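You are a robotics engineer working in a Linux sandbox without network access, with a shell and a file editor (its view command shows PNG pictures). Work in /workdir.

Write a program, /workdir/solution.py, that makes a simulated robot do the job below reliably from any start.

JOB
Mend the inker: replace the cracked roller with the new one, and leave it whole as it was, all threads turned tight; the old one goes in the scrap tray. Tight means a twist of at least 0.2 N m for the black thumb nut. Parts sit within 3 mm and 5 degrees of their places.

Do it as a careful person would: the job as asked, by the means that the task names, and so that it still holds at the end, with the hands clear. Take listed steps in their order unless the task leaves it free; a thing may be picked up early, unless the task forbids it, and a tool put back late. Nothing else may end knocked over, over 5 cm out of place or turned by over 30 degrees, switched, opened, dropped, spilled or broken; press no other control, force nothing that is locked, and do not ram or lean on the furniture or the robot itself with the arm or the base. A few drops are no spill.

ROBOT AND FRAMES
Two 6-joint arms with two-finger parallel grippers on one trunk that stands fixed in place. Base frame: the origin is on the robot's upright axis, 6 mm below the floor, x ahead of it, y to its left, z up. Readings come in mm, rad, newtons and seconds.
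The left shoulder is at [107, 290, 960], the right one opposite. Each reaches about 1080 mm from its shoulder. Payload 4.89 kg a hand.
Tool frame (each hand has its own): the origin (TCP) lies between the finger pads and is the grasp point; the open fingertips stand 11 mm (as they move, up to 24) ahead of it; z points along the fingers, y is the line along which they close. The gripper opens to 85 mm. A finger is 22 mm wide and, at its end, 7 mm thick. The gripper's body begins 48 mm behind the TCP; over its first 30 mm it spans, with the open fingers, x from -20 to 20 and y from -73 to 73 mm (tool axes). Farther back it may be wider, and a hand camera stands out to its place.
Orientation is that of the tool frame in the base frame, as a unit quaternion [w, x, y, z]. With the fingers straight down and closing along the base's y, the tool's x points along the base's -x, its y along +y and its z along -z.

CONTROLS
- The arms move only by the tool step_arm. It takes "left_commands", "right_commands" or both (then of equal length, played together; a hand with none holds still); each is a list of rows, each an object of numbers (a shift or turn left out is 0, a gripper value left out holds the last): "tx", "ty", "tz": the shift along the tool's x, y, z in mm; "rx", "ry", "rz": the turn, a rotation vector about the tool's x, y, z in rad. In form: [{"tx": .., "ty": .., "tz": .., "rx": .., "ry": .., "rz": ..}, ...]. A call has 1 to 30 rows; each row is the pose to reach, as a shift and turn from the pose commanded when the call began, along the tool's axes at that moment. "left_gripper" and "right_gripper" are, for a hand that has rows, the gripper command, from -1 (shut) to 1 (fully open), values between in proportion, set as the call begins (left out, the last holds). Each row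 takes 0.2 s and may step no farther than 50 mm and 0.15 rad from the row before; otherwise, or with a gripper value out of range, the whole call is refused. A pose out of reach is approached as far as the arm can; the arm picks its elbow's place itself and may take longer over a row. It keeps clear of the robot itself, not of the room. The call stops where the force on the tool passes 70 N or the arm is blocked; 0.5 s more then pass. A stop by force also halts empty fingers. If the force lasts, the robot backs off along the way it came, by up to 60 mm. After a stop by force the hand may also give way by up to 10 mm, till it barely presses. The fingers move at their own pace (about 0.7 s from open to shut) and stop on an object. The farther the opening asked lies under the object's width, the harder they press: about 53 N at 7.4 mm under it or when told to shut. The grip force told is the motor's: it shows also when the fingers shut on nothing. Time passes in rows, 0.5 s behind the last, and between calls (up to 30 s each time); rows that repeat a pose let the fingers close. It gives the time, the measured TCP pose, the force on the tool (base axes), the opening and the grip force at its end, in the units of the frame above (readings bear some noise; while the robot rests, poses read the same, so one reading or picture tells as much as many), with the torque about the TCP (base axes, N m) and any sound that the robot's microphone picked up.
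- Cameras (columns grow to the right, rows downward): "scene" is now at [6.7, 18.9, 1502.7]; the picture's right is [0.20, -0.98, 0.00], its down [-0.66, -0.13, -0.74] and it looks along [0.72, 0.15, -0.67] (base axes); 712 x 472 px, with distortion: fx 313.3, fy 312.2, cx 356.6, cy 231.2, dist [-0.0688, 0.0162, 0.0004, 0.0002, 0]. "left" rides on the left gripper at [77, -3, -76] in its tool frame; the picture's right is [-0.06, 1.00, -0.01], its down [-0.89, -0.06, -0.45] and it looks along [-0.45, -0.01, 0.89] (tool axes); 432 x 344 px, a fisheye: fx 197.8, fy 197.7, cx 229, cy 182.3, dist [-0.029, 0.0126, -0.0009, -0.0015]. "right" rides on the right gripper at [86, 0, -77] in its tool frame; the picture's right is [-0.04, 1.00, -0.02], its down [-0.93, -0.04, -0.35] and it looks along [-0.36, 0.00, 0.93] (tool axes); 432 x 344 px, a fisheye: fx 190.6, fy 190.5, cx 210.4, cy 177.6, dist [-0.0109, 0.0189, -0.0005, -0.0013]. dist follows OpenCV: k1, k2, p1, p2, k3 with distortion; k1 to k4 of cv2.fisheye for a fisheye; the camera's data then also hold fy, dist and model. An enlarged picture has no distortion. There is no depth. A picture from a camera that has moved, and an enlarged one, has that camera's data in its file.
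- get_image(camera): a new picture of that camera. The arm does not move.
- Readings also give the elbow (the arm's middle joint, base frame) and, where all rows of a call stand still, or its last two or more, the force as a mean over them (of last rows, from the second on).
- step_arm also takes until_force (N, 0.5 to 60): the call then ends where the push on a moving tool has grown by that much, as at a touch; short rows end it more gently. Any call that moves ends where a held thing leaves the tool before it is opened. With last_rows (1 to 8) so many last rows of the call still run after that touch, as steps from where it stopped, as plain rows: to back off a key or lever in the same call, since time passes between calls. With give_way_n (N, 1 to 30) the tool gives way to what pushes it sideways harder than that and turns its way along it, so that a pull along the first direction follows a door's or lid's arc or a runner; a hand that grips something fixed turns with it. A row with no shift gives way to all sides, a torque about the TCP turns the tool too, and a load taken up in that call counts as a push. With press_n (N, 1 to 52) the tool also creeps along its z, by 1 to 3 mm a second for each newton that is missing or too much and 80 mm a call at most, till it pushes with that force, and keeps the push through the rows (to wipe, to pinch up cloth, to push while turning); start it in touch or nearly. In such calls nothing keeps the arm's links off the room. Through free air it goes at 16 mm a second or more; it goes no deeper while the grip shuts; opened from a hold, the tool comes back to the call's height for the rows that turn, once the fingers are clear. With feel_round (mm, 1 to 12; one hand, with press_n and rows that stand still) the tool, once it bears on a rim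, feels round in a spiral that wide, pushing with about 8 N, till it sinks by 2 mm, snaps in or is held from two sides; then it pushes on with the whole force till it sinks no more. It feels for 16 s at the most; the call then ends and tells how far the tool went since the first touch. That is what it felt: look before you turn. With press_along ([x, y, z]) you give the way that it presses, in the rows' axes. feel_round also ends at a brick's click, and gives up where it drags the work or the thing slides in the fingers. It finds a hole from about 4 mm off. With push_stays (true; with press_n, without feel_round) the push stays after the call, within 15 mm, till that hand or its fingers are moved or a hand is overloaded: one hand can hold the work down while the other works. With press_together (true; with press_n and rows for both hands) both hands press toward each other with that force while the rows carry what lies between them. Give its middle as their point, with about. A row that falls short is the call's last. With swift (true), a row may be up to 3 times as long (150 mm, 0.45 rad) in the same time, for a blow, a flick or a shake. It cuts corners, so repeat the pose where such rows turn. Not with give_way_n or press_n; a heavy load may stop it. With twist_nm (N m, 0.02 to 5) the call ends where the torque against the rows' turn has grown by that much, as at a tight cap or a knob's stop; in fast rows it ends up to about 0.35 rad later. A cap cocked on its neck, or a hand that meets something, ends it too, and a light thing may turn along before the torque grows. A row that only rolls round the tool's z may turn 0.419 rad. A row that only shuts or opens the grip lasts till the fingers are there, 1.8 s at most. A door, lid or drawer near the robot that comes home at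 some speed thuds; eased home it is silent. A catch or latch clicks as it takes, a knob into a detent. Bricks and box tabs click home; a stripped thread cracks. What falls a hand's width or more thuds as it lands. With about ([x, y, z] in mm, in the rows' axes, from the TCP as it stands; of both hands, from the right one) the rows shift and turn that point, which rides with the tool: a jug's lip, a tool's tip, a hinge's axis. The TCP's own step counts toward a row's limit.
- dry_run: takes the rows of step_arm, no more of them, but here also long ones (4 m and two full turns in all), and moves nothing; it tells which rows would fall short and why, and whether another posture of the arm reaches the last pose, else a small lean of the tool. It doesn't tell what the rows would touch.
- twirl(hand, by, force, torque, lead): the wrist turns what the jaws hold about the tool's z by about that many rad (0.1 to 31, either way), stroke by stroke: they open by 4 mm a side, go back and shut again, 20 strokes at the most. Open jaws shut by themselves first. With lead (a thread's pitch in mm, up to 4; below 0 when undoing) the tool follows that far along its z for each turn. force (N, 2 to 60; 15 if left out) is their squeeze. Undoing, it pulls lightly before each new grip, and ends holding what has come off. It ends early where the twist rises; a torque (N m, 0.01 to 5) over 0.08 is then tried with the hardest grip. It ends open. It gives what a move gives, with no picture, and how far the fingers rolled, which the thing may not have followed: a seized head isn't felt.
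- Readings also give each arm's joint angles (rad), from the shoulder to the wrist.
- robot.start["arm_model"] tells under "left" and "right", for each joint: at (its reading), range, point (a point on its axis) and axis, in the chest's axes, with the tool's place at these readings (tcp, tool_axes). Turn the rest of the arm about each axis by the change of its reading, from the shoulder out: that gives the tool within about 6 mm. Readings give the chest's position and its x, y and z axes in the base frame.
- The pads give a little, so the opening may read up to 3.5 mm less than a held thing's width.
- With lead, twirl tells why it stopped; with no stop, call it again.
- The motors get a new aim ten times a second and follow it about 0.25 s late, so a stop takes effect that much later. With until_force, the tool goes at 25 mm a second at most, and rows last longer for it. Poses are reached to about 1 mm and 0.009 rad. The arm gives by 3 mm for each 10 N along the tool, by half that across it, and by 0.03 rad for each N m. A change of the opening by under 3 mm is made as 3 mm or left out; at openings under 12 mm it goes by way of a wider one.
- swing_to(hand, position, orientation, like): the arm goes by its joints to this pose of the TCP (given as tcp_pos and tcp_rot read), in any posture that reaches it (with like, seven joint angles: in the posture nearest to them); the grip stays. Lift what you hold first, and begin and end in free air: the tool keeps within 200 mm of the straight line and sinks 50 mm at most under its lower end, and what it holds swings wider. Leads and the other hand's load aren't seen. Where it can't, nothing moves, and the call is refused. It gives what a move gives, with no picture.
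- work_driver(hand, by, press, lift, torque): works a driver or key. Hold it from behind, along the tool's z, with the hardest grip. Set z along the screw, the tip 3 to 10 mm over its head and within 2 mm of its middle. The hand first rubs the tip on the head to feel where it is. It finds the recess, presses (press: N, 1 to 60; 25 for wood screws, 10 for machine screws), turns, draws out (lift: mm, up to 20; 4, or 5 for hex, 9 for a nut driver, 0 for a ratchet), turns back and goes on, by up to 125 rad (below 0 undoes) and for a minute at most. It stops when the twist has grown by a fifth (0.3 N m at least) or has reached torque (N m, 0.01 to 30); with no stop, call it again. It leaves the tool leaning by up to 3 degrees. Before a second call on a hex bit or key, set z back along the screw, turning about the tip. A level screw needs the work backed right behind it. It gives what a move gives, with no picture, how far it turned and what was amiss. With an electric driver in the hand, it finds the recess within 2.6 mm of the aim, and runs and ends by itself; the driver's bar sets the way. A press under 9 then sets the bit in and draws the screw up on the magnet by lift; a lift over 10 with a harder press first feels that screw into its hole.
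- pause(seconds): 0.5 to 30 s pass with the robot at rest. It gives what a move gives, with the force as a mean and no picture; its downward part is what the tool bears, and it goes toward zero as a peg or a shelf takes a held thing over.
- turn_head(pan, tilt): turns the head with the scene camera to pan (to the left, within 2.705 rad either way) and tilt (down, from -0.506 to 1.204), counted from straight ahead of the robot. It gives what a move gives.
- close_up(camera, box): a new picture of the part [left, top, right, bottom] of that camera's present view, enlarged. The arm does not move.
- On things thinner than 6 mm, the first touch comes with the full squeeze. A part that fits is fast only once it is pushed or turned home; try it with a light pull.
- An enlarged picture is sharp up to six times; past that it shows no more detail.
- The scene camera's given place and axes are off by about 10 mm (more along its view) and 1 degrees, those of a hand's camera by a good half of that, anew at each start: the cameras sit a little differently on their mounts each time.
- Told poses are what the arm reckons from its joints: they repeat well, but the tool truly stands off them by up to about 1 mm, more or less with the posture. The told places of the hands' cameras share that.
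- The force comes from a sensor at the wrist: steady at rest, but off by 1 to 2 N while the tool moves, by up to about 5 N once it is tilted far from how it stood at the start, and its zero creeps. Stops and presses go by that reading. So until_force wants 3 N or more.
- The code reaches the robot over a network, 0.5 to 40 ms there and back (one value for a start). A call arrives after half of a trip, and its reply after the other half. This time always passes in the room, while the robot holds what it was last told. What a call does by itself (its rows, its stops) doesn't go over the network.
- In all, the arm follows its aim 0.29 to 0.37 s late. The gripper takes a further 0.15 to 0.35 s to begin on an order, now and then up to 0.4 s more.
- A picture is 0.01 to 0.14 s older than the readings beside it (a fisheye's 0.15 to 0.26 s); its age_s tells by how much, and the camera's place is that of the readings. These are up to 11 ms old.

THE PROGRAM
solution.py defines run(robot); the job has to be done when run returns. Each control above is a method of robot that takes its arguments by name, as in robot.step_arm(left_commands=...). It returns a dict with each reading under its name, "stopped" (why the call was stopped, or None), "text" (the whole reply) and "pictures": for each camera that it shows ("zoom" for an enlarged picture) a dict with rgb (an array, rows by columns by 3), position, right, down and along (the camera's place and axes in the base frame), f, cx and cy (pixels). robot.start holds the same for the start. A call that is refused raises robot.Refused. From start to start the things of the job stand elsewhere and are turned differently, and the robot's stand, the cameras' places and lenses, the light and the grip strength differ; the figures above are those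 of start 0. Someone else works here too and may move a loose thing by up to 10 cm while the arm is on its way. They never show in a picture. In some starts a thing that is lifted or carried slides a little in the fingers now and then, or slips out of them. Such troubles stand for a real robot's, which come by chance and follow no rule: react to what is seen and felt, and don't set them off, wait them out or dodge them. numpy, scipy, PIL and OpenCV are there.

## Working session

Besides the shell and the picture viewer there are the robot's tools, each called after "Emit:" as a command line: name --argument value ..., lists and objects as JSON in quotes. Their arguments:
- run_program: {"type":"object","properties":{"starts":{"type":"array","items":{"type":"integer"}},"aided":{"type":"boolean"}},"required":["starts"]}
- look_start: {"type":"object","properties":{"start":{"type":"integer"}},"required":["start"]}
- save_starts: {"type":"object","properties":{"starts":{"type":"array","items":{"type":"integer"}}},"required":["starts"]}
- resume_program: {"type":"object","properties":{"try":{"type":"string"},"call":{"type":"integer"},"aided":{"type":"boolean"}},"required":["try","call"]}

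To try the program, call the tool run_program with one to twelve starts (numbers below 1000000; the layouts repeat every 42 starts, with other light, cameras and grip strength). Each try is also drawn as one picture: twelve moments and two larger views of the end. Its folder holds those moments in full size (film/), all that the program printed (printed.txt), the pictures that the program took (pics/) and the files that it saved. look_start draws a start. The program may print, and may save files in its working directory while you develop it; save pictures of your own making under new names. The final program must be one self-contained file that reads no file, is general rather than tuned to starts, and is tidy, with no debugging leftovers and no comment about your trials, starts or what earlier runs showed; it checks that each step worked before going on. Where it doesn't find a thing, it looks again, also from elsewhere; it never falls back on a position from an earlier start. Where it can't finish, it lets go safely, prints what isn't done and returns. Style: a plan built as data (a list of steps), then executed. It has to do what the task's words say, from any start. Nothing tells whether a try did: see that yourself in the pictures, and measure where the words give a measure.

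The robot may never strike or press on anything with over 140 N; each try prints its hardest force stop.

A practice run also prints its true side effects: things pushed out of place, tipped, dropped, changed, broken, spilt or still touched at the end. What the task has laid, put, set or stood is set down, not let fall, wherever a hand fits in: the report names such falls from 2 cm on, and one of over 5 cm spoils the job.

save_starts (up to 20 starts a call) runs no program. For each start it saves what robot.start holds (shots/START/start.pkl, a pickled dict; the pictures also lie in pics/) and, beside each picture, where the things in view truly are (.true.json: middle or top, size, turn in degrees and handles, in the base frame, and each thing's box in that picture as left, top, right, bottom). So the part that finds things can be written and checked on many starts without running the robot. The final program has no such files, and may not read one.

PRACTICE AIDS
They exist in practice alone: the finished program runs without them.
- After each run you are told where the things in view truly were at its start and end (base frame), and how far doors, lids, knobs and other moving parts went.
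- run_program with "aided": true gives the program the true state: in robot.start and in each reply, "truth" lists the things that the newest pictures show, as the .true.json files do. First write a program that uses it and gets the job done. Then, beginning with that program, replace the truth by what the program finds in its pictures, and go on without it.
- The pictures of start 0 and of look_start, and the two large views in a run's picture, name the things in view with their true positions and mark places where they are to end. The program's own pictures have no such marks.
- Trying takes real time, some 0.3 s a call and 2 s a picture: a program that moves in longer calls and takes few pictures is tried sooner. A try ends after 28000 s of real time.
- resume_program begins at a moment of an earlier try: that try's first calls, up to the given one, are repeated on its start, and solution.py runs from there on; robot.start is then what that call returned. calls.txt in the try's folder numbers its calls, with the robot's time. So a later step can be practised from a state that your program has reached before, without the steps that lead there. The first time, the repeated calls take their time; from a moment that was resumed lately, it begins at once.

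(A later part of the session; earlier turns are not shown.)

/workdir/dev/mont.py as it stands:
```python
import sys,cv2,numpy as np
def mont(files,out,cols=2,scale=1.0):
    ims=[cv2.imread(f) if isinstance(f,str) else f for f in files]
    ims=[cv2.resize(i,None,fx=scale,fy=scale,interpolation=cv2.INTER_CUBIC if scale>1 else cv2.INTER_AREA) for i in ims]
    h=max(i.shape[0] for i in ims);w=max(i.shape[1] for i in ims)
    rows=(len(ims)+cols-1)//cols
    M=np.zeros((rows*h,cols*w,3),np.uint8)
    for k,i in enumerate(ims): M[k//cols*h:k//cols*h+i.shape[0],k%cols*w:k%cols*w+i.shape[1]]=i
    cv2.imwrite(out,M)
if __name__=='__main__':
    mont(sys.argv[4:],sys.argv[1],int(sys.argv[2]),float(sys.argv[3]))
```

```bash
cd /workdir && awk '{printf "%s:%s:%s ", $1,$2,substr($4,1,5)} END{print ""}' runs/034_start210/calls.txt | tr ' ' '\n' | sed -n 160,186p | tr '\n' ' '; echo;  awk '{printf "%s:%s:%s ", $1,$2,substr($4,1,5)} END{print ""}' runs/034_start235/calls.txt | tr ' ' '\n' | sed -n 190,260p | tr '\n' ' '; echo; cat src/30_arm.py; cat src/20_shapes.py
```

```text
160:347.1:step_ 161:348.1:pause 162:348.2:close 163:349.7:step_ 164:352.1:step_ 165:353.4:step_ 166:355.4:step_ 167:356.4:pause 168:356.4:close 169:360.5:step_ 170:361.9:step_ 171:362.9:pause 172:362.9:close 173:366.3:step_ 174:368.5:step_ 175:371.1:step_ 176:374.7:step_ 177:375.7:pause 178:377.3:step_ 179:379.2:step_ 180:384.0:step_ 181:384.1:get_i 182:387.1:step_ 183:388.6:step_ 184:389.6:pause 185:389.6:get_i 186:396.5:step_ 
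190:405.7:pause 191:405.7:close 192:409.3:step_ 193:411.5:step_ 194:415.7:step_ 195:423.4:step_ 196:428.3:step_ 197:430.0:step_ 198:431.0:pause 199:431.0:close 200:432.6:step_ 201:434.9:step_ 202:436.2:step_ 203:438.4:step_ 204:439.4:pause 205:439.4:close 206:446.8:step_ 207:453.3:step_ 208:454.5:step_ 209:455.8:step_ 210:456.8:pause 211:456.8:close 212:460.5:step_ 213:462.8:step_ 214:469.5:step_ 215:470.5:pause 216:472.6:step_ 217:474.6:step_ 218:475.7:step_ 219:481.9:step_ 220:483.4:step_ 221:484.4:pause 222:484.5:close 223:491.3:step_ 224:492.4:step_ 225:492.4:get_i 226:500.5:step_ 227:501.6:step_ 228:503.0:step_ 229:504.0:pause 230:504.0:close 231:509.7:step_ 232:510.7:pause 233:510.7:close 234:516.5:step_ 235:520.3:step_ 236:521.3:pause 237:521.3:get_i 238:528.0:step_ 239:529.0:pause 240:529.0:get_i 241:536.8:step_ 242:540.1:step_ 243:541.2:pause 244:541.2:close 245:548.3:step_ 246:551.8:step_ 247:552.9:pause 248:552.9:get_i 249:559.8:step_ 250:560.7:step_ 251:561.7:pause 252:561.7:get_i 253:568.8:step_ 254:569.7:step_ 255:575.1:step_ 256:576.1:pause 257:576.1:close 258:582.5:step_ 259:583.5:pause 260:583.5:close 


# ---------------------------------------------------------------- the arms

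UPPER_ARM, FOREARM, WRIST_ACROSS, WRIST_LINK, TOOL_LENGTH, ARM_OFFSET = 425.0, 392.0, 127.0, 100.0, 242.0, 134.0
ROLL_LIMIT = 2.93
ROW_KEYS = ("tx", "ty", "tz", "rx", "ry", "rz")


class Arm:
    """One arm: its geometry, its readings and its moves. on_bump is told when it meets something unforeseen."""

    def __init__(self, robot, name, on_bump):
        self.robot, self.name, self.side, self.on_bump = robot, name, SIDE[name], on_bump
        start = robot.start
        self.base = np.add(start["chest position"], start["arm_model"][name]["point"][0])
        self.note(start)
        self.aim = self.pose

    def note(self, reply):
        w, x, y, z = reply[self.name + "_tcp_rot"]
        self.pose = shift(*reply[self.name + "_tcp_pos"]) @ turn(*Rotation.from_quat([x, y, z, w]).as_rotvec())
        self.force = np.array(reply[self.name + "_ft_force"], float)
        self.moment = np.array(reply[self.name + "_moment"], float)
        self.opening = float(reply[self.name + "_gripper_width"])
        self.squeeze = float(reply[self.name + "_gripper_force"])
        self.stopped = reply["stopped"]
        self.reply = reply  #DBG

    def posture(self, tool):
        """Spare reach, wrist roll and the links (end, end, radius) with the tool at this pose."""
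        along = tool[:3, 2]
        wrist = tool[:3, 3] - TOOL_LENGTH * along
        x, y, _ = wrist - self.base
        pan = np.arctan2(y, x) + self.side * np.arcsin(min(1.0, ARM_OFFSET / np.hypot(x, y)))
        out, across = np.array([np.cos(pan), np.sin(pan), 0]), np.array([-np.sin(pan), np.cos(pan), 0])
        link = unit(np.cross(along, across))
        knuckle = wrist - WRIST_LINK * link
        cuff = knuckle + WRIST_ACROSS * self.side * across
        far, high = (cuff - self.base) @ out, cuff[2] - self.base[2]
        span = np.hypot(far, high)
        bend = np.arccos(np.clip((UPPER_ARM ** 2 + span ** 2 - FOREARM ** 2) / (2 * UPPER_ARM * span), -1, 1))
        lift = np.arctan2(high, far) + bend
        elbow = self.base + UPPER_ARM * (np.cos(lift) * out + np.sin(lift) * UP)
        roll = np.arctan2(link @ tool[:3, 1], -link @ tool[:3, 0])
        links = [(elbow, cuff, 45), (cuff + 25 * self.side * across, knuckle, 45),
                 (knuckle - 25 * link, wrist, 44), (wrist, tool[:3, 3] - 125 * along, 40)]
        return UPPER_ARM + FOREARM - span, roll, np.array([[*a, *b, radius] for a, b, radius in links])

    def within_reach(self, tool):
        """This pose, drawn toward the shoulder till the arm reaches it."""
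        while self.posture(tool)[0] < 12 and np.linalg.norm((self.base - tool[:3, 3])[:2]) > 400:
            tool = shift(*5 * unit((self.base - tool[:3, 3]) * [1, 1, 0])) @ tool
        return tool

    def send(self, steps, opening=None, **options):
        """One call; each step is a shift and a turn from the pose last aimed at."""
        rows = [dict(zip(ROW_KEYS, map(float, np.round(step, 5)))) for step in steps]
        if opening is not None:
            options[self.name + "_gripper"] = float(np.clip(opening / 42.5 - 1, -1, 1))
        try:
            self.note(self.robot.step_arm(**{self.name + "_commands": rows}, **options))
        except self.robot.Refused as refusal:
            raise Trouble(f"a move of the {self.name} arm was refused: {refusal}") from refusal
        touched = self.stopped and "as was asked" in self.stopped
        if touched:
            line = np.linspace([np.zeros(6), *steps[:-1]], steps, 50).reshape(-1, 6)
            steps = [line[np.linalg.norm(apply(self.aim, line[:, :3]) - self.pose[:3, 3], axis=1).argmin()]]
        self.aim = self.aim @ nudge(steps[-1])
        debug_call(self, rows, options)  #DBG
        if self.stopped and not touched or not close(self.aim, self.pose, 15, 0.08):
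            self.aim, reason = self.pose, self.stopped or "fell short of its aim"
            if "force" in reason or "blocked" in reason:
                self.on_bump(self)
            raise Trouble(f"the {self.name} arm {reason}")

    def way(self, start, goal, pace=40.0):
        """Poses along a straight line, easing in and out, with the wrist rolling inside its range."""
        rolls = [self.posture(pose)[1] for pose in (start, goal)]
        first, last = start @ turn(z=-rolls[0]), goal @ turn(z=-rolls[1])
        count = int(np.ceil(1.25 * max(gap(start, goal)[0] / pace, gap(start, goal)[1] / 0.145, 0.1)))
        while True:
            shares = np.arange(count + 1) / count
            shares -= 0.25 * np.sin(2 * np.pi * shares) / (2 * np.pi)
            poses = [between(first, last, s) @ turn(z=rolls[0] + s * (rolls[1] - rolls[0])) for s in shares]
            if max(gap(a, b)[1] for a, b in zip(poses, poses[1:])) < 0.148:
                return poses[1:]
            count += 1

    def travel(self, *goals, opening=None, pace=40.0, **guard):
        """Move through free air by way of these poses."""
        for stops in (goals, goals[-1:]):
            poses = [pose for leg in zip((self.aim, *stops), stops) for pose in self.way(*leg, pace)] + [goals[-1]]
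            for first in range(0, len(poses), 30):
                back = inverse(self.aim)
                self.send([motion(back @ pose) for pose in poses[first:first + 30]], opening, **guard)
                if self.stopped:
                    self.on_bump(self)
                    raise Trouble(f"the {self.name} hand touched something on its way")
            if close(self.aim, self.pose, 3.5, 0.03):
                return
            self.aim = self.pose
        raise Trouble(f"the {self.name} arm fell short of its aim")

    def feel(self, force, *legs):
        """Go by these legs (pose, mm a row) till something pushes back; tells whether it did."""
        steps, last = [], self.aim
        for goal, pace in legs:
            count = int(max(gap(last, goal)[0] / pace, gap(last, goal)[1] / 0.1)) + 1
            steps += [motion(inverse(self.aim) @ between(last, goal, (i + 1) / count)) for i in range(count)]
            last = goal
        self.send(steps[::-1][::len(steps) // 31 + 1][::-1], until_force=force)
        return bool(self.stopped)

    def screw(self, hold, angle, rise=0.0, pace=0.41, opening=None):
        """Turn about the axis of a nut that lies at hold in the hand; anticlockwise from above is positive."""
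        axis, centre = hold[:3, 2], hold[:3, 3]
        if abs(axis[2]) > 0.9998:
            axis = -UP
        else:
            pace = min(pace, 0.145)
        count = int(abs(angle) / pace) + 1
        rows = [0] * (3 if opening else 0) + [1] * count
        for first in range(0, len(rows), 30):
            shares = np.cumsum(rows[first:first + 30]) / count
            self.send([np.r_[centre - apply(turn(*s * angle * axis), centre) + s * rise * axis, s * angle * axis]
                       for s in shares], opening)

    def twist(self, hold):
        """The torque about the upright through what lies at hold in the hand."""
        return (self.moment - np.cross(self.pose[:3, :3] @ hold[:3, 3], self.force) / 1000)[2]

    def rise(self, height, rows=1, opening=None):
        self.send([np.r_[height * self.aim[2, :3], 0, 0, 0]] * rows, opening)

    def grip(self, opening):
        self.rise(0.0, opening=opening)

    def rest(self):
        self.note(self.robot.pause(seconds=0.5))


# ---------------------------------------------------------------- shapes

class Body:
    """A rigid thing made of convex solids, each given by its corners."""

    def __init__(self, *solids):
        self.solids, self.corners = solids, np.vstack(solids)
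        self.planes, ends, normals, first = [], [], [], 0
        for corners in solids:
            hull = ConvexHull(corners)
            self.planes.append(np.unique(hull.equations.round(6), axis=0))
            for face, neighbours in enumerate(hull.neighbors):
                for i, other in enumerate(neighbours):
                    pair = hull.equations[[face, other], :3]
                    if other > face and pair[0] @ pair[1] < 0.99999:
                        ends.append(first + np.delete(hull.simplices[face], i))
                        normals.append(pair)
            first += len(corners)
        self.ends, self.normals = np.array(ends), np.array(normals)
        self.faces, self.starts = np.vstack(self.planes), np.cumsum([0] + [len(planes) for planes in self.planes[:-1]])
        self.sharp = np.sum(self.normals[:, 0] * self.normals[:, 1], axis=1) < 0.9

    def edges_from(self, eye):
        """Corner pairs of the creases and silhouettes that face the eye."""
        facing = np.einsum("efi,ei->ef", self.normals, eye - self.corners[self.ends[:, 0]]) > 0
        return self.ends[np.where(self.sharp, facing.any(axis=1), facing[:, 0] != facing[:, 1])]

    def hides(self, points, eye):
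        hidden = np.zeros(len(points), bool)
        for planes in self.planes:
            start = points @ planes[:, :3].T + planes[:, 3] + 0.05
            rise = planes[:, :3] @ eye + planes[:, 3] + 0.05 - start
            cut = -start / np.where(np.abs(rise) < 1e-9, 1e-9, rise)
            hidden |= np.where(rise < 0, cut, 0).max(axis=1).clip(0) < np.where(rise >= 0, cut, 1).min(axis=1)
        return hidden

    def distance(self, points):
        """A lower bound of each point's distance; below zero inside."""
        return np.maximum.reduceat(points @ self.faces[:, :3].T + self.faces[:, 3], self.starts, axis=1).min(axis=1)


def block(xs, ys, zs):
    return np.array([(x, y, z) for x in xs for y in ys for z in zs], float)


def prism(profile, ys):
    """An (x, z) profile drawn out along y."""
    return np.array([(x, y, z) for x, z in profile for y in ys], float)


def circle(radius, sides=40):
    angles = (np.arange(sides) + 0.5) * 2 * np.pi / sides
    return radius * np.c_[np.cos(angles), np.sin(angles)]


def post(radius, zs, sides=40):
    return prism(circle(radius, sides), zs)[:, [0, 2, 1]]


def both(value):
    return -value, value


# The inker's parts at their nominal size; one scale for all of them is measured at each start.
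# Their x points away from the robot, their y along the rollers and their z up.
FRAME_TOP, BRIDGE_TOP, STUD_TOP, STUD_Y = 166.2, 176.2, 187.8, 90.2
STACK_FOOT, BEARING = 53.3, 8.0
BRIDGE_WIDTH, BRIDGE_HALF, BRIDGE_FOOT, NUT_HALF = 23.8, 5.0, 15.2, 7.9
RACK_SEATS, RACK_SEAT_Z, RACK_TOP = (-114.2, -38.1, 38.1, 114.2), 35.7, 38.0
TRAY_RIM, TRAY_FLOOR = 41.0, 4.0
PITCH = 1.0


def frame_body():
    solids = [block(both(55), both(125.2), (0, 12)), prism(circle(18), both(63.5)) + [0, 0, 35]]
    for end in (1, -1):
        solids.append(prism([(-44.7, 12), (44.7, 12), (-22.1, FRAME_TOP), (22.1, FRAME_TOP)], (end * 79.9, end * 100)))
        cheek = np.array([(44.7, 12), (8.55, 12), (8.55, FRAME_TOP - 5), (11.6, FRAME_TOP), (22.1, FRAME_TOP)])
        solids += [prism(cheek * [face, 1], (end * 68.2, end * 79.9)) for face in (1, -1)]
        stud = np.vstack([post(3, (FRAME_TOP, STUD_TOP - 3), 20), post(2, (STUD_TOP,), 20)])
        solids.append(stud + [0, end * STUD_Y, 0])
    return Body(*solids)


def roller_body(radius):
    bearing = np.vstack([prism(circle(BEARING, 24), (68.5, 76)), prism(circle(BEARING - 2, 24), (77.8,))])
    return Body(prism(circle(radius), both(63.5)), prism(circle(4, 16), both(69)), bearing, bearing * [1, -1, 1])


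def bridge_body():
    solids = [block(both(BRIDGE_WIDTH / 2), both(100), both(BRIDGE_HALF))]
    for end in (1, -1):
        solids.append(block(both(7), (end * 70, end * 78), (-BRIDGE_FOOT, -BRIDGE_HALF)))
        solids.append(post(4, (BRIDGE_HALF - 1, BRIDGE_HALF + 0.01), 20) + [0, end * STUD_Y, 0])
    return Body(*solids)


def nut_body():
    return Body(post(13.3, (-3.1, NUT_HALF)), post(7.6, (-NUT_HALF, -3.1), 24), post(3.3, both(NUT_HALF + 0.01), 20))


def rack_body():
    solids = [block(both(155), both(81), (0, 8))]
    stops = [-152] + [seat + side for seat in RACK_SEATS for side in both(13)] + [152]
    for end in (1, -1):
        rail, ledge = (end * 68.2, end * 81), RACK_SEAT_Z - BEARING
        solids += [block(both(155), (end * 81, end * 85), (0, RACK_TOP)), block(both(152), rail, (8, ledge))]
        solids += [block(stops[i:i + 2], rail, (ledge, RACK_TOP)) for i in range(0, 10, 2)]
    return Body(*solids)


def tray_body(width, length, padding=0.0):
    x, y = width / 2 + padding, length / 2 + padding
    walls = [block((s * x, s * (width / 2 - 3)), both(y), (0, TRAY_RIM)) for s in (1, -1)]
    walls += [block(both(x), (s * y, s * (length / 2 - 3)), (0, TRAY_RIM)) for s in (1, -1)]
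    return Body(block(both(x), both(y), (0, TRAY_FLOOR)), *walls)


def fingertip(opening):
    """How far the fingertips stand ahead of the TCP."""
    return np.sqrt(57.15 ** 2 - (opening / 2 - 5.8) ** 2) - 32.85


def pads_body(opening):
    """The finger pads as the hand's camera sees them."""
    half, tip = opening / 2, fingertip(opening) - 3.2
    return Body(*[block(both(10.9), (s * (half + a), s * (half + b)), (tip - 34.1, tip))
                  for s in (1, -1) for a, b in ((0, 1.53), (1.53, 6.6))])


def knuckles_body(opening):
    """The rest of the gripper, as far as it can hide things from the hand's camera."""
    half, tip = opening / 2, fingertip(opening)
    solids = [block(both(20), both(40), (-72, -48))]
    for s in (1, -1):
        solids.append(block(both(8), (s * (half + 6.6), s * (half + 15)), (tip - 45, tip - 10)))
        solids.append(np.vstack([block(both(16), (s * (half + 4), s * (half + 34)), (tip - 39,)),
                                 block(both(20), (s * 5, s * 68), (-70,))]))
    return Body(*solids)


@lru_cache
def hand_points(opening):
    """Points on the fingertips, and points on the rest of the hand with its camera."""
    half, tip = opening / 2, fingertip(opening)
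    tips = block((-11, 0, 11), (*both(half), *both(half + 7)), (tip, tip - 8, tip - 16))
    rest = [block(both(8), both(half + 14), (tip - 15, tip - 28)), block(both(18), both(half + 30), (tip - 42,)),
            block(both(20), (0, *both(35), *both(62 + half / 4)), (-48, -70)), post(38, (-90, -115), 12),
            block((-56,), (-18, 0, 18), (-78, -98, -118)), block((63, 84, 101), (-18, 0, 18), (-80, -104)),
            block((75, 90), (-18, 0, 18), (-69,)), block((48,), both(8), (-98,))]
    return tips, np.vstack(rest)
```

```bash
cd /workdir && cp solution.py solution_034.py.txt && cat > solution.py <<'EOF'
import numpy as np
def run(robot):
    s = robot.start
    print(s['left_tcp_pos'], s['left_tcp_rot'], s['right_tcp_pos'], s['stopped'])
    print([l for l in s['text'].split('\n') if not l.startswith(('left','right','chest','head'))])
    for i in range(3):
        r = robot.get_image(camera='left')
        print(r['time'], [(t['name'], t.get('centre', t.get('top')), t.get('yaw'), t.get('tilt')) for t in r.get('truth', []) if any(k in t['name'] for k in ('roller', 'bridge', 'inker'))])
        r = robot.pause(seconds=0.5)
    r = robot.get_image(camera='scene')
    print(r['time'], [(t['name'], t.get('centre', t.get('top')), t.get('yaw'), t.get('tilt')) for t in r.get('truth', []) if any(k in t['name'] for k in ('roller', 'bridge', 'inker'))])
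EOF
sync
```

```text
(no output)
```

Emit:
resume_program --try "034_start210" --call 176 --aided true

```text
start 210: the program crashed; ended at 375 s after 1 calls; force stops 0; side effects: iu rider on the floor; iu bridge on the floor; picture: runs/035_start210/film.png
truly, at the start (base frame, mm): cream rider roller middle [770.0, 194.0, 885.0], turned -78.0 degrees; copper roller middle [770.0, 194.0, 855.0], turned -78.0 degrees; new roller middle [819.0, -101.0, 780.0], turned -79.0 degrees; aluminium bridge middle [770.0, 194.0, 903.0], turned -78.0 degrees; black thumb nut middle [753.0, 278.0, 920.0], turned -78.0 degrees; black thumb nut middle [788.0, 111.0, 920.0], turned -78.0 degrees; cracked roller middle [770.0, 194.0, 817.0], turned -78.0 degrees; scrap tray inside top [738.0, 490.0, 750.0], turned -60.0 degrees
truly, at the end (base frame, mm): cream rider roller middle [553.0, 149.0, 760.0], turned -81.0 degrees; copper roller middle [770.0, 194.0, 854.0], turned -78.0 degrees; new roller middle [819.0, -101.0, 780.0], turned -79.0 degrees; aluminium bridge middle [512.0, 139.0, 717.0], turned -84.0 degrees; black thumb nut middle [676.0, 358.0, 753.0], turned -84.0 degrees; black thumb nut middle [745.0, 20.0, 753.0], turned -106.0 degrees; cracked roller middle [770.0, 194.0, 817.0], turned -78.0 degrees; scrap tray inside top [738.0, 490.0, 750.0], turned -60.0 degrees; spray bottle middle [950.0, 229.0, 881.0], turned 130.0 degrees; scrap tray middle [738.0, 490.0, 766.0], turned -60.0 degrees
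[683.5, 177.2, 960.8] [0.003, 0.633, 0.774, -0.001] [519.8, -600.1, 1230.6] stopped in row 11 (left hand): the held thing left the tool; the commanded pose is now the measured one
['time: 374.7', 'heard: thud', 'stopped in row 11 (left hand): the held thing left the tool; the commanded pose is now the measured one']
Traceback (most recent call last):
  File "solution.py", line 8, in run
    print(r['time'], [(t['name'], t.get('centre', t.get('top')), t.get('yaw'), t.get('tilt')) for t in r.get('truth', []) if any(k in t['name'] for k in ('roller', 'bridge', 'inker'))])
          ~^^^^^^^^
KeyError: 'time'
```

Emit:
resume_program --try "034_start235" --call 214 --aided true

```text
start 235: the program crashed; ended at 469 s after 1 calls; force stops 0; side effects: iu worn is still touched; picture: runs/036_start235/film.png
truly, at the start (base frame, mm): cream rider roller middle [810.0, -17.0, 892.0], turned -76.0 degrees; copper roller middle [810.0, -17.0, 859.0], turned -76.0 degrees; new roller middle [868.0, -311.0, 778.0], turned -76.0 degrees; aluminium bridge middle [810.0, -17.0, 912.0], turned -76.0 degrees; black thumb nut middle [788.0, 74.0, 930.0], turned -76.0 degrees; black thumb nut middle [832.0, -107.0, 930.0], turned -76.0 degrees; cracked roller middle [810.0, -17.0, 818.0], turned -76.0 degrees; scrap tray inside top [787.0, 297.0, 745.0], turned -63.0 degrees
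truly, at the end (base frame, mm): cream rider roller middle [719.0, -348.0, 778.0], turned -76.0 degrees; copper roller middle [796.0, -329.0, 778.0], turned -77.0 degrees; new roller middle [868.0, -311.0, 778.0], turned -76.0 degrees; aluminium bridge middle [634.0, -42.0, 752.0], turned -77.0 degrees; black thumb nut middle [710.0, 144.0, 749.0], turned 153.0 degrees; black thumb nut middle [671.0, -203.0, 749.0], turned -176.0 degrees; cracked roller middle [826.0, -14.0, 920.0], turned -84.0 degrees; scrap tray inside top [787.0, 297.0, 745.0], turned -63.0 degrees; scrap tray middle [787.0, 297.0, 760.0], turned -63.0 degrees
[799.6, -21.0, 958.2] [0.197, 0.594, 0.741, 0.243] [519.5, -600.8, 1229.2] stopped in row 15 (left hand): the held thing left the tool; the commanded pose is now the measured one
['time: 469.5', 'stopped in row 15 (left hand): the held thing left the tool; the commanded pose is now the measured one']
Traceback (most recent call last):
  File "solution.py", line 8, in run
    print(r['time'], [(t['name'], t.get('centre', t.get('top')), t.get('yaw'), t.get('tilt')) for t in r.get('truth', []) if any(k in t['name'] for k in ('roller', 'bridge', 'inker'))])
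          ~^^^^^^^^
KeyError: 'time'
```

```bash
cd /workdir && cp solution_034.py.txt solution.py && sync && ls -t runs | head -4
```

```text
036_start235
035_start210
034_start210
034_start235
```

```bash
cd /workdir && grep -l debug_restore dev/*.py; echo; cat dev/x_drop.py; echo ------; cat dev/x_exp.py | head -40; echo -----; cat dev/lib.py; cat dev/ed.py
```

```text
dev/dbg.py
dev/lib.py
dev/x_flip.py
dev/x_torque.py


import random as _random
SEED, SHARE = 4, 0.25
_RNG = _random.Random(0)
_FIT = [None]
_old_init = Fitter.__init__
def _init(self, bench):
    _old_init(self, bench); _FIT[0] = self
    _RNG.seed(SEED + int(abs(bench.robot.start['left_tcp_pos'][1]) * 10) + int(bench.robot.start['pictures']['scene']['rgb'].sum() % 9973))
Fitter.__init__ = _init
_old_go = Bench.go
_DROPPED = {}
def _go(self, arm, goal, opening=None, part=None, hold=None, limit=500):
    if part is None or _DROPPED.get(_STEP[0]) or _RNG.random() > (SHARE):
        if part is not None: _DROPPED[_STEP[0]] = True
        return _old_go(self, arm, goal, opening, part, hold, limit)
    _DROPPED[_STEP[0]] = True
    self.park(*[o for o in self.arms.values() if o is not arm])
    stops = self.route(arm, goal, arm.opening, part, hold)[1]
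    poses = [p for leg in zip((arm.aim, *stops), stops) for p in arm.way(*leg, 14)]
    near = [i for i, p in enumerate(poses) if abs((inverse(self.frame.pose) @ p)[0, 3]) < 70 and abs((inverse(self.frame.pose) @ p)[1, 3]) < 200]
    k = _RNG.choice(near) if near and _RNG.random() < 0.0 else _RNG.randrange(len(poses))
    poses = poses[:k + 1]
    for first in range(0, len(poses), 30):
        back = inverse(arm.aim); arm.send([motion(back @ p) for p in poses[first:first + 30]])
    debug('DROP', part.name, (inverse(self.frame.pose) @ arm.pose @ hold)[:3, 3])
    arm.grip(arm.opening + 10); arm.grip(0)
    raise Trouble('TEST DROP of ' + part.name)
Bench.go = _go
------

import random as _random
def run(robot):
    robot = Spy(robot)
    rng = _random.Random(int(robot.start['pictures']['scene']['rgb'].sum()))
    b = Bench(robot); f = Fitter(b)
    def drop(name, place, x, y, z, tag):
        part = b.parts[name]
        f.take(part, place); arm = f.arm
        target = b.frame.at(x, y, z)[:3, 3]
        goal = shift(*(target - (arm.aim @ f.hold)[:3, 3])) @ arm.aim
        arm.travel(arm.within_reach(at_height(arm.aim, max(goal[2, 3], arm.aim[2, 3]))), arm.within_reach(goal))
        at = (inverse(b.frame.pose) @ arm.pose @ f.hold)[:3, 3] / b.frame.scale
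        arm.grip(arm.opening + 12); f.arm = f.hold = None
        del b.parts[name]
        arm.travel(arm.within_reach(raised(arm.aim, 40))); b.park(arm); b.look('scene')
        key = {'cream roller': 'cream rider roller', 'bridge': 'aluminium bridge', 'left nut': 'black thumb nut', 'right nut': 'black thumb nut'}.get(name, name)
        seen = [(apply(inverse(b.frame.pose), t['centre']).round().astype(int).tolist(), round(t['yaw'] + 90 - np.degrees(heading(b.frame.pose))), t.get('tilt')) for t in _TRUTH['now'] if t['name'] == key]
        debug('EXP', tag, name, at.round(), '->', seen)
    try:
        b.survey()
        drop('left nut', 'aside', 0, rng.uniform(93, 142), 205, 'side')
        drop('right nut', 'aside', 0, -rng.uniform(93, 142), 205, 'side')
        f.bring('bridge', 'aside')
        for name, place, s in (('cream roller', 'aside', -1), ('copper roller', 'aside', -1), ('cracked roller', 'tray', 1), ('new roller', 'inker', -1)):
            d = rng.uniform(10, 190); diag = rng.random() < 0.45
            drop(name, place, -0.42 * d * diag, s * d, 222, 'diag' if diag else 'side')
    except Trouble as t:
        print(t)
-----
import glob,os,sys,pickle
for _f in sorted(glob.glob('/workdir/src/*.py')): exec(compile(open(_f).read(),_f,'exec'))
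sys.path.insert(0,'/workdir/dev')
from mont import mont
np.set_printoptions(precision=2, suppress=True, linewidth=200)
def debug(*a): print(*a)
def debug_save(*a): pass
def debug_view(*a,**k): pass
def draw(view,things,others=(),z=2,gain=1.0):
    im=cv2.resize(np.ascontiguousarray(view.rgb[...,::-1]),None,fx=z,fy=z,interpolation=cv2.INTER_CUBIC)
    if gain!=1: im=(255*(im/255.)**(1/gain)).astype(np.uint8)
    for t,col in zip(things,[(0,255,255),(255,0,255),(0,255,0),(255,255,0)]*3):
        l,n=outline(view,t,[*things,*others],spacing=4)
        for p in view.project(apply(t.matrix,l)): cv2.circle(im,tuple(np.round(((p+.5)*z-.5)*16).astype(int)),12,col,-1,cv2.LINE_AA,4)
    return im
def vec(p): return np.r_[p[:3,3],np.degrees(rotvec(p))]
def load_state(path):
    s=open('/workdir/dev/dbg.py').read(); exec(s[s.index('def debug_restore'):s.index('_STEP = ')],globals())
    return debug_restore(None,pickle.load(open(path,'rb')))
def load_view(path):
    d=pickle.load(open(path,'rb')); T=d['told']
    v=View(dict(rgb=d['rgb'],position=T[:3,3],right=T[:3,0],down=T[:3,1],along=T[:3,2],f=d['focal'][0],fy=d['focal'][1],cx=d['centre'][0]+PIXEL_OFFSET,cy=d['centre'][1]+PIXEL_OFFSET,model=d['model'],dist=d['dist']),Placed(None,d['mount']))
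    v.d=d; v.number=0
    if d['tool'] is not None: v.fingers=[Placed(pads_body(d['opening']),d['tool']),Placed(knuckles_body(d['opening']),d['tool'])]
    return v
def sub(path, old, new, n=1):
    path=__import__('glob').glob(f'/workdir/src/{path}*')[0] if path[0].isdigit() else path
    s=open(path).read(); assert s.count(old)==n,(path,old,s.count(old)); open(path,'w').write(s.replace(old,new))
def cut(path, start, end, new):
    path=__import__('glob').glob(f'/workdir/src/{path}*')[0] if path[0].isdigit() else path
    s=open(path).read(); assert s.count(start)==1,(start,s.count(start)); a=s.index(start); b=s.index(end,a+1) if end else len(s); open(path,'w').write(s[:a]+new+s[b:])
```

```bash
cd /workdir && sed -n 1,330p src/40_vision.py
```

```text
# ---------------------------------------------------------------- seeing

class Placed:
    """A body at a pose; a fit may change the pose and the scale."""

    def __init__(self, body, pose, scale=1.0):
        self.body, self.pose, self.scale = body, pose, scale

    @property
    def matrix(self):
        return self.pose @ np.diag([self.scale] * 3 + [1.0])

    def at(self, x=0.0, y=0.0, z=0.0):
        """The pose at a point of the body."""
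        return self.pose @ shift(*self.scale * np.array([x, y, z]))

    def distance(self, points):
        return self.scale * self.body.distance(apply(np.linalg.inv(self.matrix), points))

    def adjust(self, change):
        self.pose, self.scale = self.pose @ nudge(change), self.scale * (1 + change[6])

    def barrier(self, tool):
        """What a hand at this pose has to keep out of."""
        return self


class Tray(Placed):
    """The scrap tray. Its walls are thin, so a hand is kept out of all that lies beyond them."""

    def __init__(self, pose, width, length):
        super().__init__(tray_body(width, length), pose)
        self.size = np.array([width, length])
        self.filled, self.padded = Placed(Body(self.body.corners), pose), Placed(tray_body(width, length, 80), pose)

    def is_under(self, pose):
        return bool(np.all(np.abs(inverse(self.pose) @ pose)[:2, 3] < self.size / 2))

    def barrier(self, tool):
        return self.padded if self.is_under(tool) else self.filled


class View:
    """A picture with its camera. The mount corrects the place that the camera is said to have."""

    def __init__(self, picture, mount):
        self.rgb, self.mount = picture["rgb"], mount
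        axes = np.column_stack([picture[k] for k in ("right", "down", "along")])
        self.told = shift(*picture["position"]) @ turn(*Rotation.from_matrix(axes).as_rotvec())
        self.focal = np.array([picture["f"], picture.get("fy", picture["f"])])
        self.centre = np.array([picture["cx"], picture["cy"]]) - PIXEL_OFFSET
        self.model, self.dist = picture.get("model"), picture.get("dist")
        self.size = np.array(self.rgb.shape[1::-1])
        self.tone = cv2.GaussianBlur(np.log(self.rgb.astype(np.float32) + 25), (0, 0), 0.7)

    @property
    def pose(self):
        return self.told @ self.mount.pose

    def project(self, points):
        local = apply(inverse(self.pose), points)
        off = np.maximum(np.linalg.norm(local[..., :2], axis=-1), 1e-9)
        if self.model == "fisheye":
            angle = np.arctan2(off, local[..., 2])
            radius = angle * np.polyval([*self.dist[::-1], 1], angle ** 2)
        else:
            radius = np.minimum(off / np.maximum(local[..., 2], 1e-3), 20)
            if self.model == "radial":
                radius = radius * np.polyval([self.dist[1], self.dist[0], 1], radius ** 2)
        return self.centre + self.focal * local[..., :2] * (radius / off)[..., None]

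    def inside(self, pixels, border=3):
        return np.all((pixels >= border) & (pixels <= self.size - 1 - border), axis=-1)


def sample(image, pixels, border=cv2.BORDER_REPLICATE):
    """The image at a two-dimensional array of pixel positions."""
    return cv2.remap(image, pixels.astype(np.float32), None, cv2.INTER_LINEAR, borderMode=border)


def outline(view, thing, others=(), spacing=4.0):
    """Points (in the thing's own frame) on its visible edges, and the edges' normals in the picture."""
    matrix, eye = thing.matrix, view.pose[:3, 3]
    pairs = thing.body.edges_from(apply(np.linalg.inv(matrix), eye))
    ends = thing.body.corners[pairs]
    lengths = np.linalg.norm(np.diff(view.project(apply(matrix, ends)), axis=1)[:, 0], axis=1).clip(1e-6, 1500)
    total = np.cumsum(lengths)
    marks = np.arange(spacing / 2, total[-1], spacing)
    edge = np.searchsorted(total, marks)
    run = ends[edge, 1] - ends[edge, 0]
    share = (total[edge] - marks) / lengths[edge]
    local = ends[edge, 0] + share[:, None] * run
    world = apply(matrix, local)
    keep = np.flatnonzero(view.inside(view.project(world)))
    for other in [thing] + [o for o in others if o is not thing]:
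        back = np.linalg.inv(other.matrix)
        keep = keep[~other.body.hides(apply(back, world[keep]), apply(back, eye))]
    tangent = unit(view.project(apply(matrix, local[keep] + 0.1 * unit(run[keep]))) - view.project(world[keep]))
    outline.source = pairs[edge[keep]], share[keep]  #DBG
    return local[keep], tangent[:, ::-1] * [1, -1]


def edge_peaks(view, pixels, normals, reach):
    """Offsets and strengths (0 to 1) of the picture's edges along each normal."""
    steps = np.arange(-reach - 2, reach + 3)
    line = pixels[:, None] + steps[:, None] * normals[:, None]
    along = (normals[:, ::-1] * [1, -1])[:, None]
    strips = [sample(view.tone, line + k * along) for k in (-2, -1, 0, 1, 2)]
    profile = np.mean(strips, axis=0)
    slope = np.linalg.norm(profile[:, 2:] - profile[:, :-2], axis=2) / 2
    askew = np.linalg.norm(strips[3] + strips[4] - strips[0] - strips[1], axis=2)[:, 2:-2] / 6
    before, middle, after = slope[:, :-2], slope[:, 1:-1], slope[:, 2:]
    peak = (middle > before) & (middle >= after) & view.inside(line[:, 2:-2], 1)
    offsets = steps[2:-2] + peak * (after - before) / np.maximum(2 * (2 * middle - before - after), 1e-6)
    height = peak * np.maximum(middle - 1.5 * askew - 0.006, 0)
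    return offsets, height ** 2 / (height ** 2 + 0.03 ** 2)


def evidence(view, thing, others):
    """Pixels and normals along the thing's visible outline, and how clearly the picture shows an edge at each."""
    local, normals = outline(view, thing, others)
    if len(local) < 8:
        return np.zeros((1, 2)), np.zeros((1, 2)), np.zeros(1)
    pixels = view.project(apply(thing.matrix, local))
    offsets, strength = edge_peaks(view, pixels, normals, 3)
    return pixels, normals, np.max(strength * np.exp(-0.5 * (offsets / 1.5) ** 2), axis=1)


def support(view, thing, others=()):
    """The share of the thing's visible outline that the picture confirms."""
    return float(evidence(view, thing, others)[2].mean())


def certainty(view, thing, others):
    """A stricter support: edges of all directions have to show, and those of other things prove nothing."""
    pixels, normals, shown = evidence(view, thing, others)
    by_direction = np.linalg.solve(normals.T @ normals + np.eye(2), (shown * normals.T) @ normals)
    worst = np.linalg.eigvals(by_direction).real.min()
    explained = [view.project(apply(other.matrix, outline(view, other, others, 3.0)[0])) for other in others]
    own = KDTree(np.vstack([[-99, -99], *explained])).query(pixels)[0] > 3
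    return float(min((shown.mean() + worst) / 2, shown[own].sum() / (own.sum() + 2)))


def fit(sights, freedom, widths=(8, 4, 2, 1.2)):
    """Move things till their outlines lie on the pictures' edges.

    sights: (view, things to match, things that hide them); freedom: thing -> its seven spreads
    (shift, turn, scale, in its own frame); widths: the search widths in pixels, coarse to fine.
    """
    free = [(thing, i, s) for thing, spreads in freedom.items() for i, s in enumerate(spreads) if s]
    moved = np.zeros(len(free))
    for width in widths:
        slopes, offsets, strengths = [], [], []
        for view, things, others in sights:
            for thing in things:
                local, normals = outline(view, thing, [*things, *others])
                if not len(local):
                    continue
                pixels = view.project(apply(thing.matrix, local))
                slope = np.zeros((len(local), len(free)))
                for column, (mover, i, spread) in enumerate(free):
                    if mover is thing or mover is view.mount:
                        state = mover.pose, mover.scale
                        mover.adjust(1e-3 * spread * np.eye(7)[i])
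                        drift = view.project(apply(thing.matrix, local)) - pixels
                        slope[:, column] = 1e3 * np.sum(drift * normals, axis=1)
                        mover.pose, mover.scale = state
                offset, strength = edge_peaks(view, pixels, normals, int(2.5 * width) + 1)
                slopes.append(slope)
                offsets.append(offset)
                strengths.append(strength)
        if not slopes:
            return
        slope, offset, strength = np.vstack(slopes), np.vstack(offsets), np.vstack(strengths)
        step = np.zeros(len(free))
        for blur in np.geomspace(width, 0.55 * width, 8):
            pull = strength * np.exp(-0.5 * ((offset - (slope @ step)[:, None]) / blur) ** 2)
            total = pull.sum(axis=1) + 1e-9
            weight = total / (total + 0.3) / (8 * blur ** 2)
            target = np.sum(pull * offset, axis=1) / total
            step = np.linalg.solve(slope.T @ (weight[:, None] * slope) + np.eye(len(free)),
                                   slope.T @ (weight * target) - moved)
        moved += step
        for (mover, i, spread), amount in zip(free, step):
            mover.adjust(amount * spread * np.eye(7)[i])


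def edge_maps(view, slack):
    """For eight directions: how near each pixel lies to an edge that runs that way."""
    gx, gy = (cv2.Sobel(view.tone, -1, *order, scale=1 / 8) for order in ((1, 0), (0, 1)))
    xx, yy, xy = (cv2.GaussianBlur((a * b).sum(axis=2), (0, 0), 0.8) for a, b in ((gx, gx), (gy, gy), (gx, gy)))
    energy = np.hypot(xx - yy, 2 * xy)
    strength, angle = energy / (energy + 0.03 ** 2), 0.5 * np.arctan2(2 * xy, xx - yy)
    disc = cv2.getStructuringElement(cv2.MORPH_ELLIPSE, (2 * int(slack / 2) + 1,) * 2)
    maps = [strength * np.cos(angle - np.float32(i * np.pi / 8)) ** 12 for i in range(8)]
    return np.stack([cv2.GaussianBlur(cv2.dilate(m, disc), (0, 0), max(0.5, slack / 3)) for m in maps])


def grid(spans, step):
    """Offsets that fill a box with these half sides."""
    return block(*[np.arange(-int(s / step), int(s / step) + 1) * step for s in spans])


def search(view, thing, poses, offsets, step, others=(), keep=4):
    """The likeliest of these poses, each tried at all offsets, by the edges of one picture."""
    distance = np.linalg.norm(poses[0][:3, 3] - view.pose[:3, 3])
    maps = edge_maps(view, step * view.focal[0] / distance)
    found = []
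    for pose in poses:
        guess = Placed(thing.body, pose, thing.scale)
        local, normals = outline(view, guess, others, 3.0)
        if len(local) < 8:
            continue
        some = slice(None, None, len(local) // 160 + 1)
        direction = np.round(np.arctan2(normals[some, 1], normals[some, 0]) * 8 / np.pi).astype(int) % 8
        pixels = view.project(apply(guess.matrix, local[some]) + offsets[:, None])
        column, row = np.moveaxis(np.round(pixels).clip(0, view.size - 1).astype(int), -1, 0)
        scores = np.mean(maps[direction, row, column] * view.inside(pixels, 0), axis=1)
        for _ in range(min(keep, 3)):
            best = np.argmax(scores)
            found.append((scores[best], shift(*offsets[best]) @ pose))
            scores[np.linalg.norm(offsets - offsets[best], axis=1) < 2.5 * step] = -1
    return [pose for _, pose in sorted(found, key=lambda f: -f[0])[:keep]]


def best_fit(view, thing, poses, spreads, others=(), widths=(6, 3, 1.5), judge=support):
    """Fit the thing from each of these poses and leave it at the best; gives its score."""
    results, scale = [], thing.scale
    for pose in poses:
        thing.pose, thing.scale = pose, scale
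        fit([(view, [thing], others)], {thing: spreads}, widths)
        results.append((judge(view, thing, others), thing.pose, thing.scale))
    score, thing.pose, thing.scale = max(results, key=lambda r: r[0], default=(0.0, thing.pose, scale))
    return score


def covered(view, things, grow=0):
    """The pixels that these things cover."""
    mask = np.zeros(view.rgb.shape[:2], np.uint8)
    for thing in things:
        for corners in thing.body.solids:
            pixels = view.project(apply(thing.matrix, corners)).clip(-3000, 3000)
            cv2.fillConvexPoly(mask, cv2.convexHull(pixels.round().astype(np.int32)), 1)
    return cv2.dilate(mask, np.ones((2 * grow + 1,) * 2, np.uint8)) > 0


def spot_inker(view, height):
    """The likeness and the likeliest pose of the inker on a table of about this height, by its pattern of colours."""
    green, ys = (62, 88, 66), (-50, -25, 0, 25, 50)
    patches = [(green, [(-44 + 0.147 * z, y, z) for y in (-92, -78, 78, 92) for z in (25, 55, 85, 115, 145)]),
               (green, block((-48,), (-112, -50, 0, 50, 112), (11,))),
               ((25, 25, 25), block(both(4), (-94, -86, 86, 94), (186,))),
               ((190, 182, 155), block((-12,), ys, (149, 153))), ((135, 72, 35), block((-15,), ys, (118, 124))),
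               ((88, 84, 84), block((-19,), ys, (84,))), ((160, 160, 160), block((0,), ys, (175,)))]
    points = np.vstack([p for _, p in patches])
    wanted = np.log(np.vstack([[colour] * len(p) for colour, p in patches]) + 25.0)
    offsets = grid((330, 650, 0), 7) + [800, 0, height]

    def pattern(tones):
        tones = tones - tones.mean(axis=-2, keepdims=True)
        tones = tones - 0.6 * tones.mean(axis=-1, keepdims=True)
        return tones.reshape(*tones.shape[:-2], -1)

    found = []
    for yaw in np.radians(np.arange(-36, 37, 6)):
        pixels = view.project(apply(turn(z=yaw), points) + offsets[:, None])
        seen = pattern(sample(view.tone, pixels))
        scores = seen @ unit(pattern(wanted)) / (np.linalg.norm(seen, axis=1) + 0.3) * view.inside(pixels).all(axis=1)
        found.append((scores.max(), shift(*offsets[scores.argmax()]) @ turn(z=yaw)))
    return max(found, key=lambda f: f[0])


class Table:
    """A map of the table round the inker: where it is bare, and how high other things stand."""

    CELL = 5.0

    def __init__(self, pose):
        self.pose = pose
        xs, ys = np.arange(-420, 421, self.CELL), np.arange(-700, 701, self.CELL)
        self.cells = apply(pose, block(xs, ys, (0,))).reshape(len(xs), len(ys), 3)
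        self.corner = np.array([xs[0], ys[0]])

    def seen_as(self, view, mask, height=0.0):
        """A picture's mask, laid on the map at this height."""
        return sample(mask.astype(np.float32), view.project(self.cells + height * UP), cv2.BORDER_CONSTANT) > 0.5

    def bare_pixels(self, view, known):
        """The pixels that show bare table: large, smooth regions in the table's colour."""
        tone = cv2.GaussianBlur(view.tone, (0, 0), 0.8)
        slope = np.sqrt(sum(cv2.Sobel(tone, -1, *order, scale=1 / 8) ** 2 for order in ((1, 0), (0, 1))).sum(axis=2))
        labels, _ = ndimage.label(ndimage.binary_opening((slope < 0.028) & ~covered(view, known), iterations=1))
        probes = view.project(apply(self.pose, grid((170, 420, 0), 20) - [50, 0, 0]))
        column, row = probes[view.inside(probes)].astype(int).T
        lit = view.rgb[row, column].max(axis=1) > 45
        votes = np.bincount(labels[row, column][lit], minlength=2)
        votes[0] = 0
        if votes.max() < 30:
            return np.zeros(labels.shape, bool)
        main = labels[row, column] == votes.argmax()
        off = tone - np.median(tone[row[main], column[main]], axis=0)
        level = off.mean(axis=2)
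        alike = (np.abs(level) < 0.4) & (np.linalg.norm(off - level[..., None], axis=2) < 0.07)
        bare = np.isin(labels, np.flatnonzero(votes > 0.3 * votes.max())) & alike
        return ndimage.binary_dilation(bare, iterations=2, mask=alike)

    def carve(self, views, known, rack, tray):
        """What lies between a camera and bare table is free air, if the first view or two others say so."""
        masks = [self.bare_pixels(view, known) for view in views]

        def votes(height, masks=masks):
            free = [self.seen_as(view, mask, height) for view, mask in zip(views, masks)]
            return np.sum([free[0], *free], axis=0)

        rows = self.seen_as(views[0], masks[0])[:len(self.cells) // 2, 70:-70].mean(axis=1)
        self.front = self.corner[0] + self.CELL * max(np.flatnonzero(rows[:-25] < 0.25), default=0)
        depth = apply(inverse(self.pose), self.cells)[..., 0]
        self.top = (depth > self.front) & (self.seen_as(views[0], masks[0]).mean(axis=0) > 0.02)
        with_rack = [mask | own_pixels(view, rack) for view, mask in zip(views, masks)]
        blocked = votes(6.0, with_rack) < 2
        above = self.cells.reshape(-1, 3) + 30 * UP
        apart = np.min([thing.distance(above) for thing in (*known, tray.filled)], axis=0).reshape(depth.shape)
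        unknown = blocked & (depth > self.front + 5) & (apart > 20)
        labels, count = ndimage.label(ndimage.binary_opening(unknown, np.ones((6, 6))))
        fringe = (apart < 45) & ~ndimage.binary_dilation(labels > 0, iterations=6)
        self.bare = (fringe | ~ndimage.binary_opening(votes(0.0) < 2, np.ones((6, 6)))) & self.top
        self.heights, self.air = [], []
        for needed, clear in ((1, with_rack), (2, masks)):
```

```bash
cd /workdir && cmp solution.py solution_034.py.txt && sed -n 330,428p src/40_vision.py; cat dev/x_flip.py | head -30
```

```text
        for needed, clear in ((1, with_rack), (2, masks)):
            standing, tops = labels > 0, np.r_[0.0, np.full(count, 115.0)]
            shrunk = [ndimage.binary_erosion(mask, iterations=needed) for mask in clear]
            for height in np.arange(15.0, 286.0, 15.0):
                tops[labels[standing]] = max(height + 15, 115.0)
                standing = ndimage.binary_dilation(standing) & (labels > 0) & (votes(height, shrunk) < needed)
                standing = ndimage.binary_opening(standing, np.ones((2, 2)))
            heights = ndimage.grey_dilation(tops[labels], size=(3, 3))
            # Right behind the job's things no camera sees the table.
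            self.heights.append(np.where(depth > 0, np.minimum(heights, 3 * (apart - 30)), heights))
            self.air.append(self.distance_map(self.heights[-1]))

    def mark(self, point, radius, height):
        """Take note of a thing that stands round this point."""
        thing = height * (np.linalg.norm((self.cells - point)[..., :2], axis=2) < radius)
        self.bare = self.bare & (thing <= 0)
        self.heights = [np.maximum(heights, thing) for heights in self.heights]
        self.air = [self.distance_map(heights) for heights in self.heights]

    @staticmethod
    def distance_map(heights):
        solid = heights[::2, ::2, None] > np.arange(0.0, 460.0, 10.0)
        if not solid.any():
            return np.full(solid.shape, 300.0)
        return 10.0 * np.where(solid, 0.5 - ndimage.distance_transform_edt(solid),
                               ndimage.distance_transform_edt(~solid) - 0.5)

    def changes(self, before, view, excused):
        """Middles and areas of the patches that differ between two pictures taken from one place."""
        pixels = [v.project(self.cells + 12 * UP) for v in (before, view)]
        old, new = sample(before.tone, pixels[0]), sample(view.tone, pixels[1])
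        hidden = self.seen_as(view, covered(view, excused, 4), 12)
        shown = self.top & before.inside(pixels[0]) & view.inside(pixels[1]) & ~hidden
        new -= np.median((new - old)[shown], axis=0)
        change = np.maximum(new - cv2.dilate(old, None), cv2.erode(old, None) - new).max(axis=2)
        changed = ndimage.binary_opening(shown & (change > 0.12), np.ones((2, 2)))
        labels, count = ndimage.label(ndimage.binary_dilation(changed, iterations=2))
        patches = [self.cells[changed & (labels == label + 1)] for label in range(count)]
        debug_mask(view, change * shown, changed)  #DBG
        return [((patch.min(axis=0) + patch.max(axis=0)) / 2, len(patch) * self.CELL ** 2) for patch in patches]

    def room(self, points):
        """How far the bare table reaches round each point."""
        reach = self.CELL * ndimage.distance_transform_edt(self.bare)
        return ndimage.map_coordinates(reach, self.index(points), order=1)

    def index(self, points):
        return ((apply(inverse(self.pose), points)[:, :2] - self.corner) / self.CELL).T

    def distance(self, points):
        """How far these points are from the other things on the table: at their likely and at their utmost height."""
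        index = [*self.index(points) / 2, (points[:, 2] - self.pose[2, 3]).clip(0) / 10]
        return np.array([ndimage.map_coordinates(air, index, order=1, cval=300.0) for air in self.air])


def own_pixels(view, thing):
    """The pixels in which a thing shows its own main colour."""
    mask = covered(view, [thing], 1)
    if not mask.any():
        return mask
    off = view.tone - np.median(view.tone[mask], axis=0)
    level = off.mean(axis=2)
    return mask & (np.abs(level) < 0.42) & (np.linalg.norm(off - level[..., None], axis=2) < 0.15)


def red_pixels(view, least):
    red, green, blue = np.moveaxis(view.tone, 2, 0)
    return (red - green > least) & (red - blue > least - 0.2)


def red_rectangle(table, views, known):
    """Pose, width and length of the largest red thing on the table."""
    seen = np.zeros(table.cells.shape[:2], bool)
    for view in views:
        mask = red_pixels(view, 0.5) & ~covered(view, known, 2)
        on_rim = table.seen_as(view, mask, TRAY_RIM / 2)
        regions, count = ndimage.label(ndimage.binary_dilation(ndimage.binary_opening(on_rim), iterations=3))
        if not count:
            continue
        sizes = np.bincount(regions[on_rim], minlength=count + 1)[1:]
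        middles = np.array(ndimage.center_of_mass(on_rim, regions, range(1, count + 1))) * table.CELL
        apart = np.linalg.norm(middles - middles[sizes.argmax()], axis=1)
        pieces = 1 + np.flatnonzero((sizes > 0.12 * sizes.max()) & (apart < 210))
        near = np.zeros(mask.shape, np.uint8)
        spots = view.project(table.cells[np.isin(regions, pieces)] + TRAY_RIM / 2 * UP)
        cv2.fillConvexPoly(near, cv2.convexHull(spots.round().astype(np.int32)), 1)
        layers = []
        for height in (TRAY_RIM, TRAY_FLOOR):
            cells = cv2.findNonZero(table.seen_as(view, mask & (near > 0), height).astype(np.uint8))
            layers.append(np.zeros(seen.shape, np.uint8))
            if cells is not None:
                cv2.fillConvexPoly(layers[-1], cv2.convexHull(cells), 1)
        seen |= np.all(layers, axis=0)
    if seen.sum() < 100:
        return None, 0.0, 0.0
    corners = cv2.boxPoints(cv2.minAreaRect(table.cells[seen][:, :2].astype(np.float32)))
    short, long = sorted((corners[1] - corners[0], corners[2] - corners[1]), key=np.linalg.norm)
    yaw = np.arctan(-long[0] / (long[1] or 1e-9))
    return shift(*corners.mean(axis=0), table.pose[2, 3]) @ turn(z=yaw), np.linalg.norm(short), np.linalg.norm(long)

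def spill(b, f, part, angle):
    f.take(part, 'aside')
    arm = f.arm
    ground = placed(b.frame.pose, at_height(part.pose, b.frame.pose[2, 3])[:3, 3] + [15, 0, 0])
    pose = part.rests(raised(ground, 8), angle, [0])[0]
    debug('spill', b.crowding(arm, pose @ inverse(f.hold), part.gape, b.things(part)))
    b.go(arm, raised(pose, 30) @ inverse(f.hold), None, part, f.hold)
    arm.feel(5, (pose @ inverse(f.hold), 5))
    arm.grip(part.gape); arm.travel(arm.aim @ shift(z=-50), pace=10)
    f.arm = f.hold = None
    b.find(part)

def run(robot):
    robot = Spy(robot)
    b = debug_restore(robot, _pickle.load(open('/workdir/runs/016_start7/s03.pkl', 'rb')))
    f = Fitter(b)
    nut, bridge = b.parts['left nut'], b.parts['bridge']
    try:
        real = Nut.next_lie
        for lie, target in ((1e-3, np.pi / 2), (np.pi / 2, np.pi)):
            nut.lie = lie
            Nut.next_lie = target
            f.take(nut, 'aside'); f.put(nut, 'aside')
        Nut.next_lie = real
        debug_step(b, 'find')
        b.find(nut)
        f.bring('left nut', 'aside')
        debug_step(b, 'spill')
        spill(b, f, bridge, -42)
```

```bash
cd /workdir && ls runs/034_start235/pics | grep png | sed -n 44,62p | tr '\n' ' '; python3 dev/mont.py /tmp/m.png 4 0.6 $(ls runs/034_start235/pics/*.png | sed -n 42,53p) 2>&1 | tail -1
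```

```text
284_zoom.png 289_right.png 293_right.png 298_zoom.png 302_zoom.png 305_zoom.png 308_zoom.png 311_zoom.png 316_zoom.png 319_zoom.png 323_zoom.png 326_zoom.png 329_scene.png 332_zoom.png 335_zoom.png 339_left.png 342_left.png 347_zoom.png 351_right.png 
```

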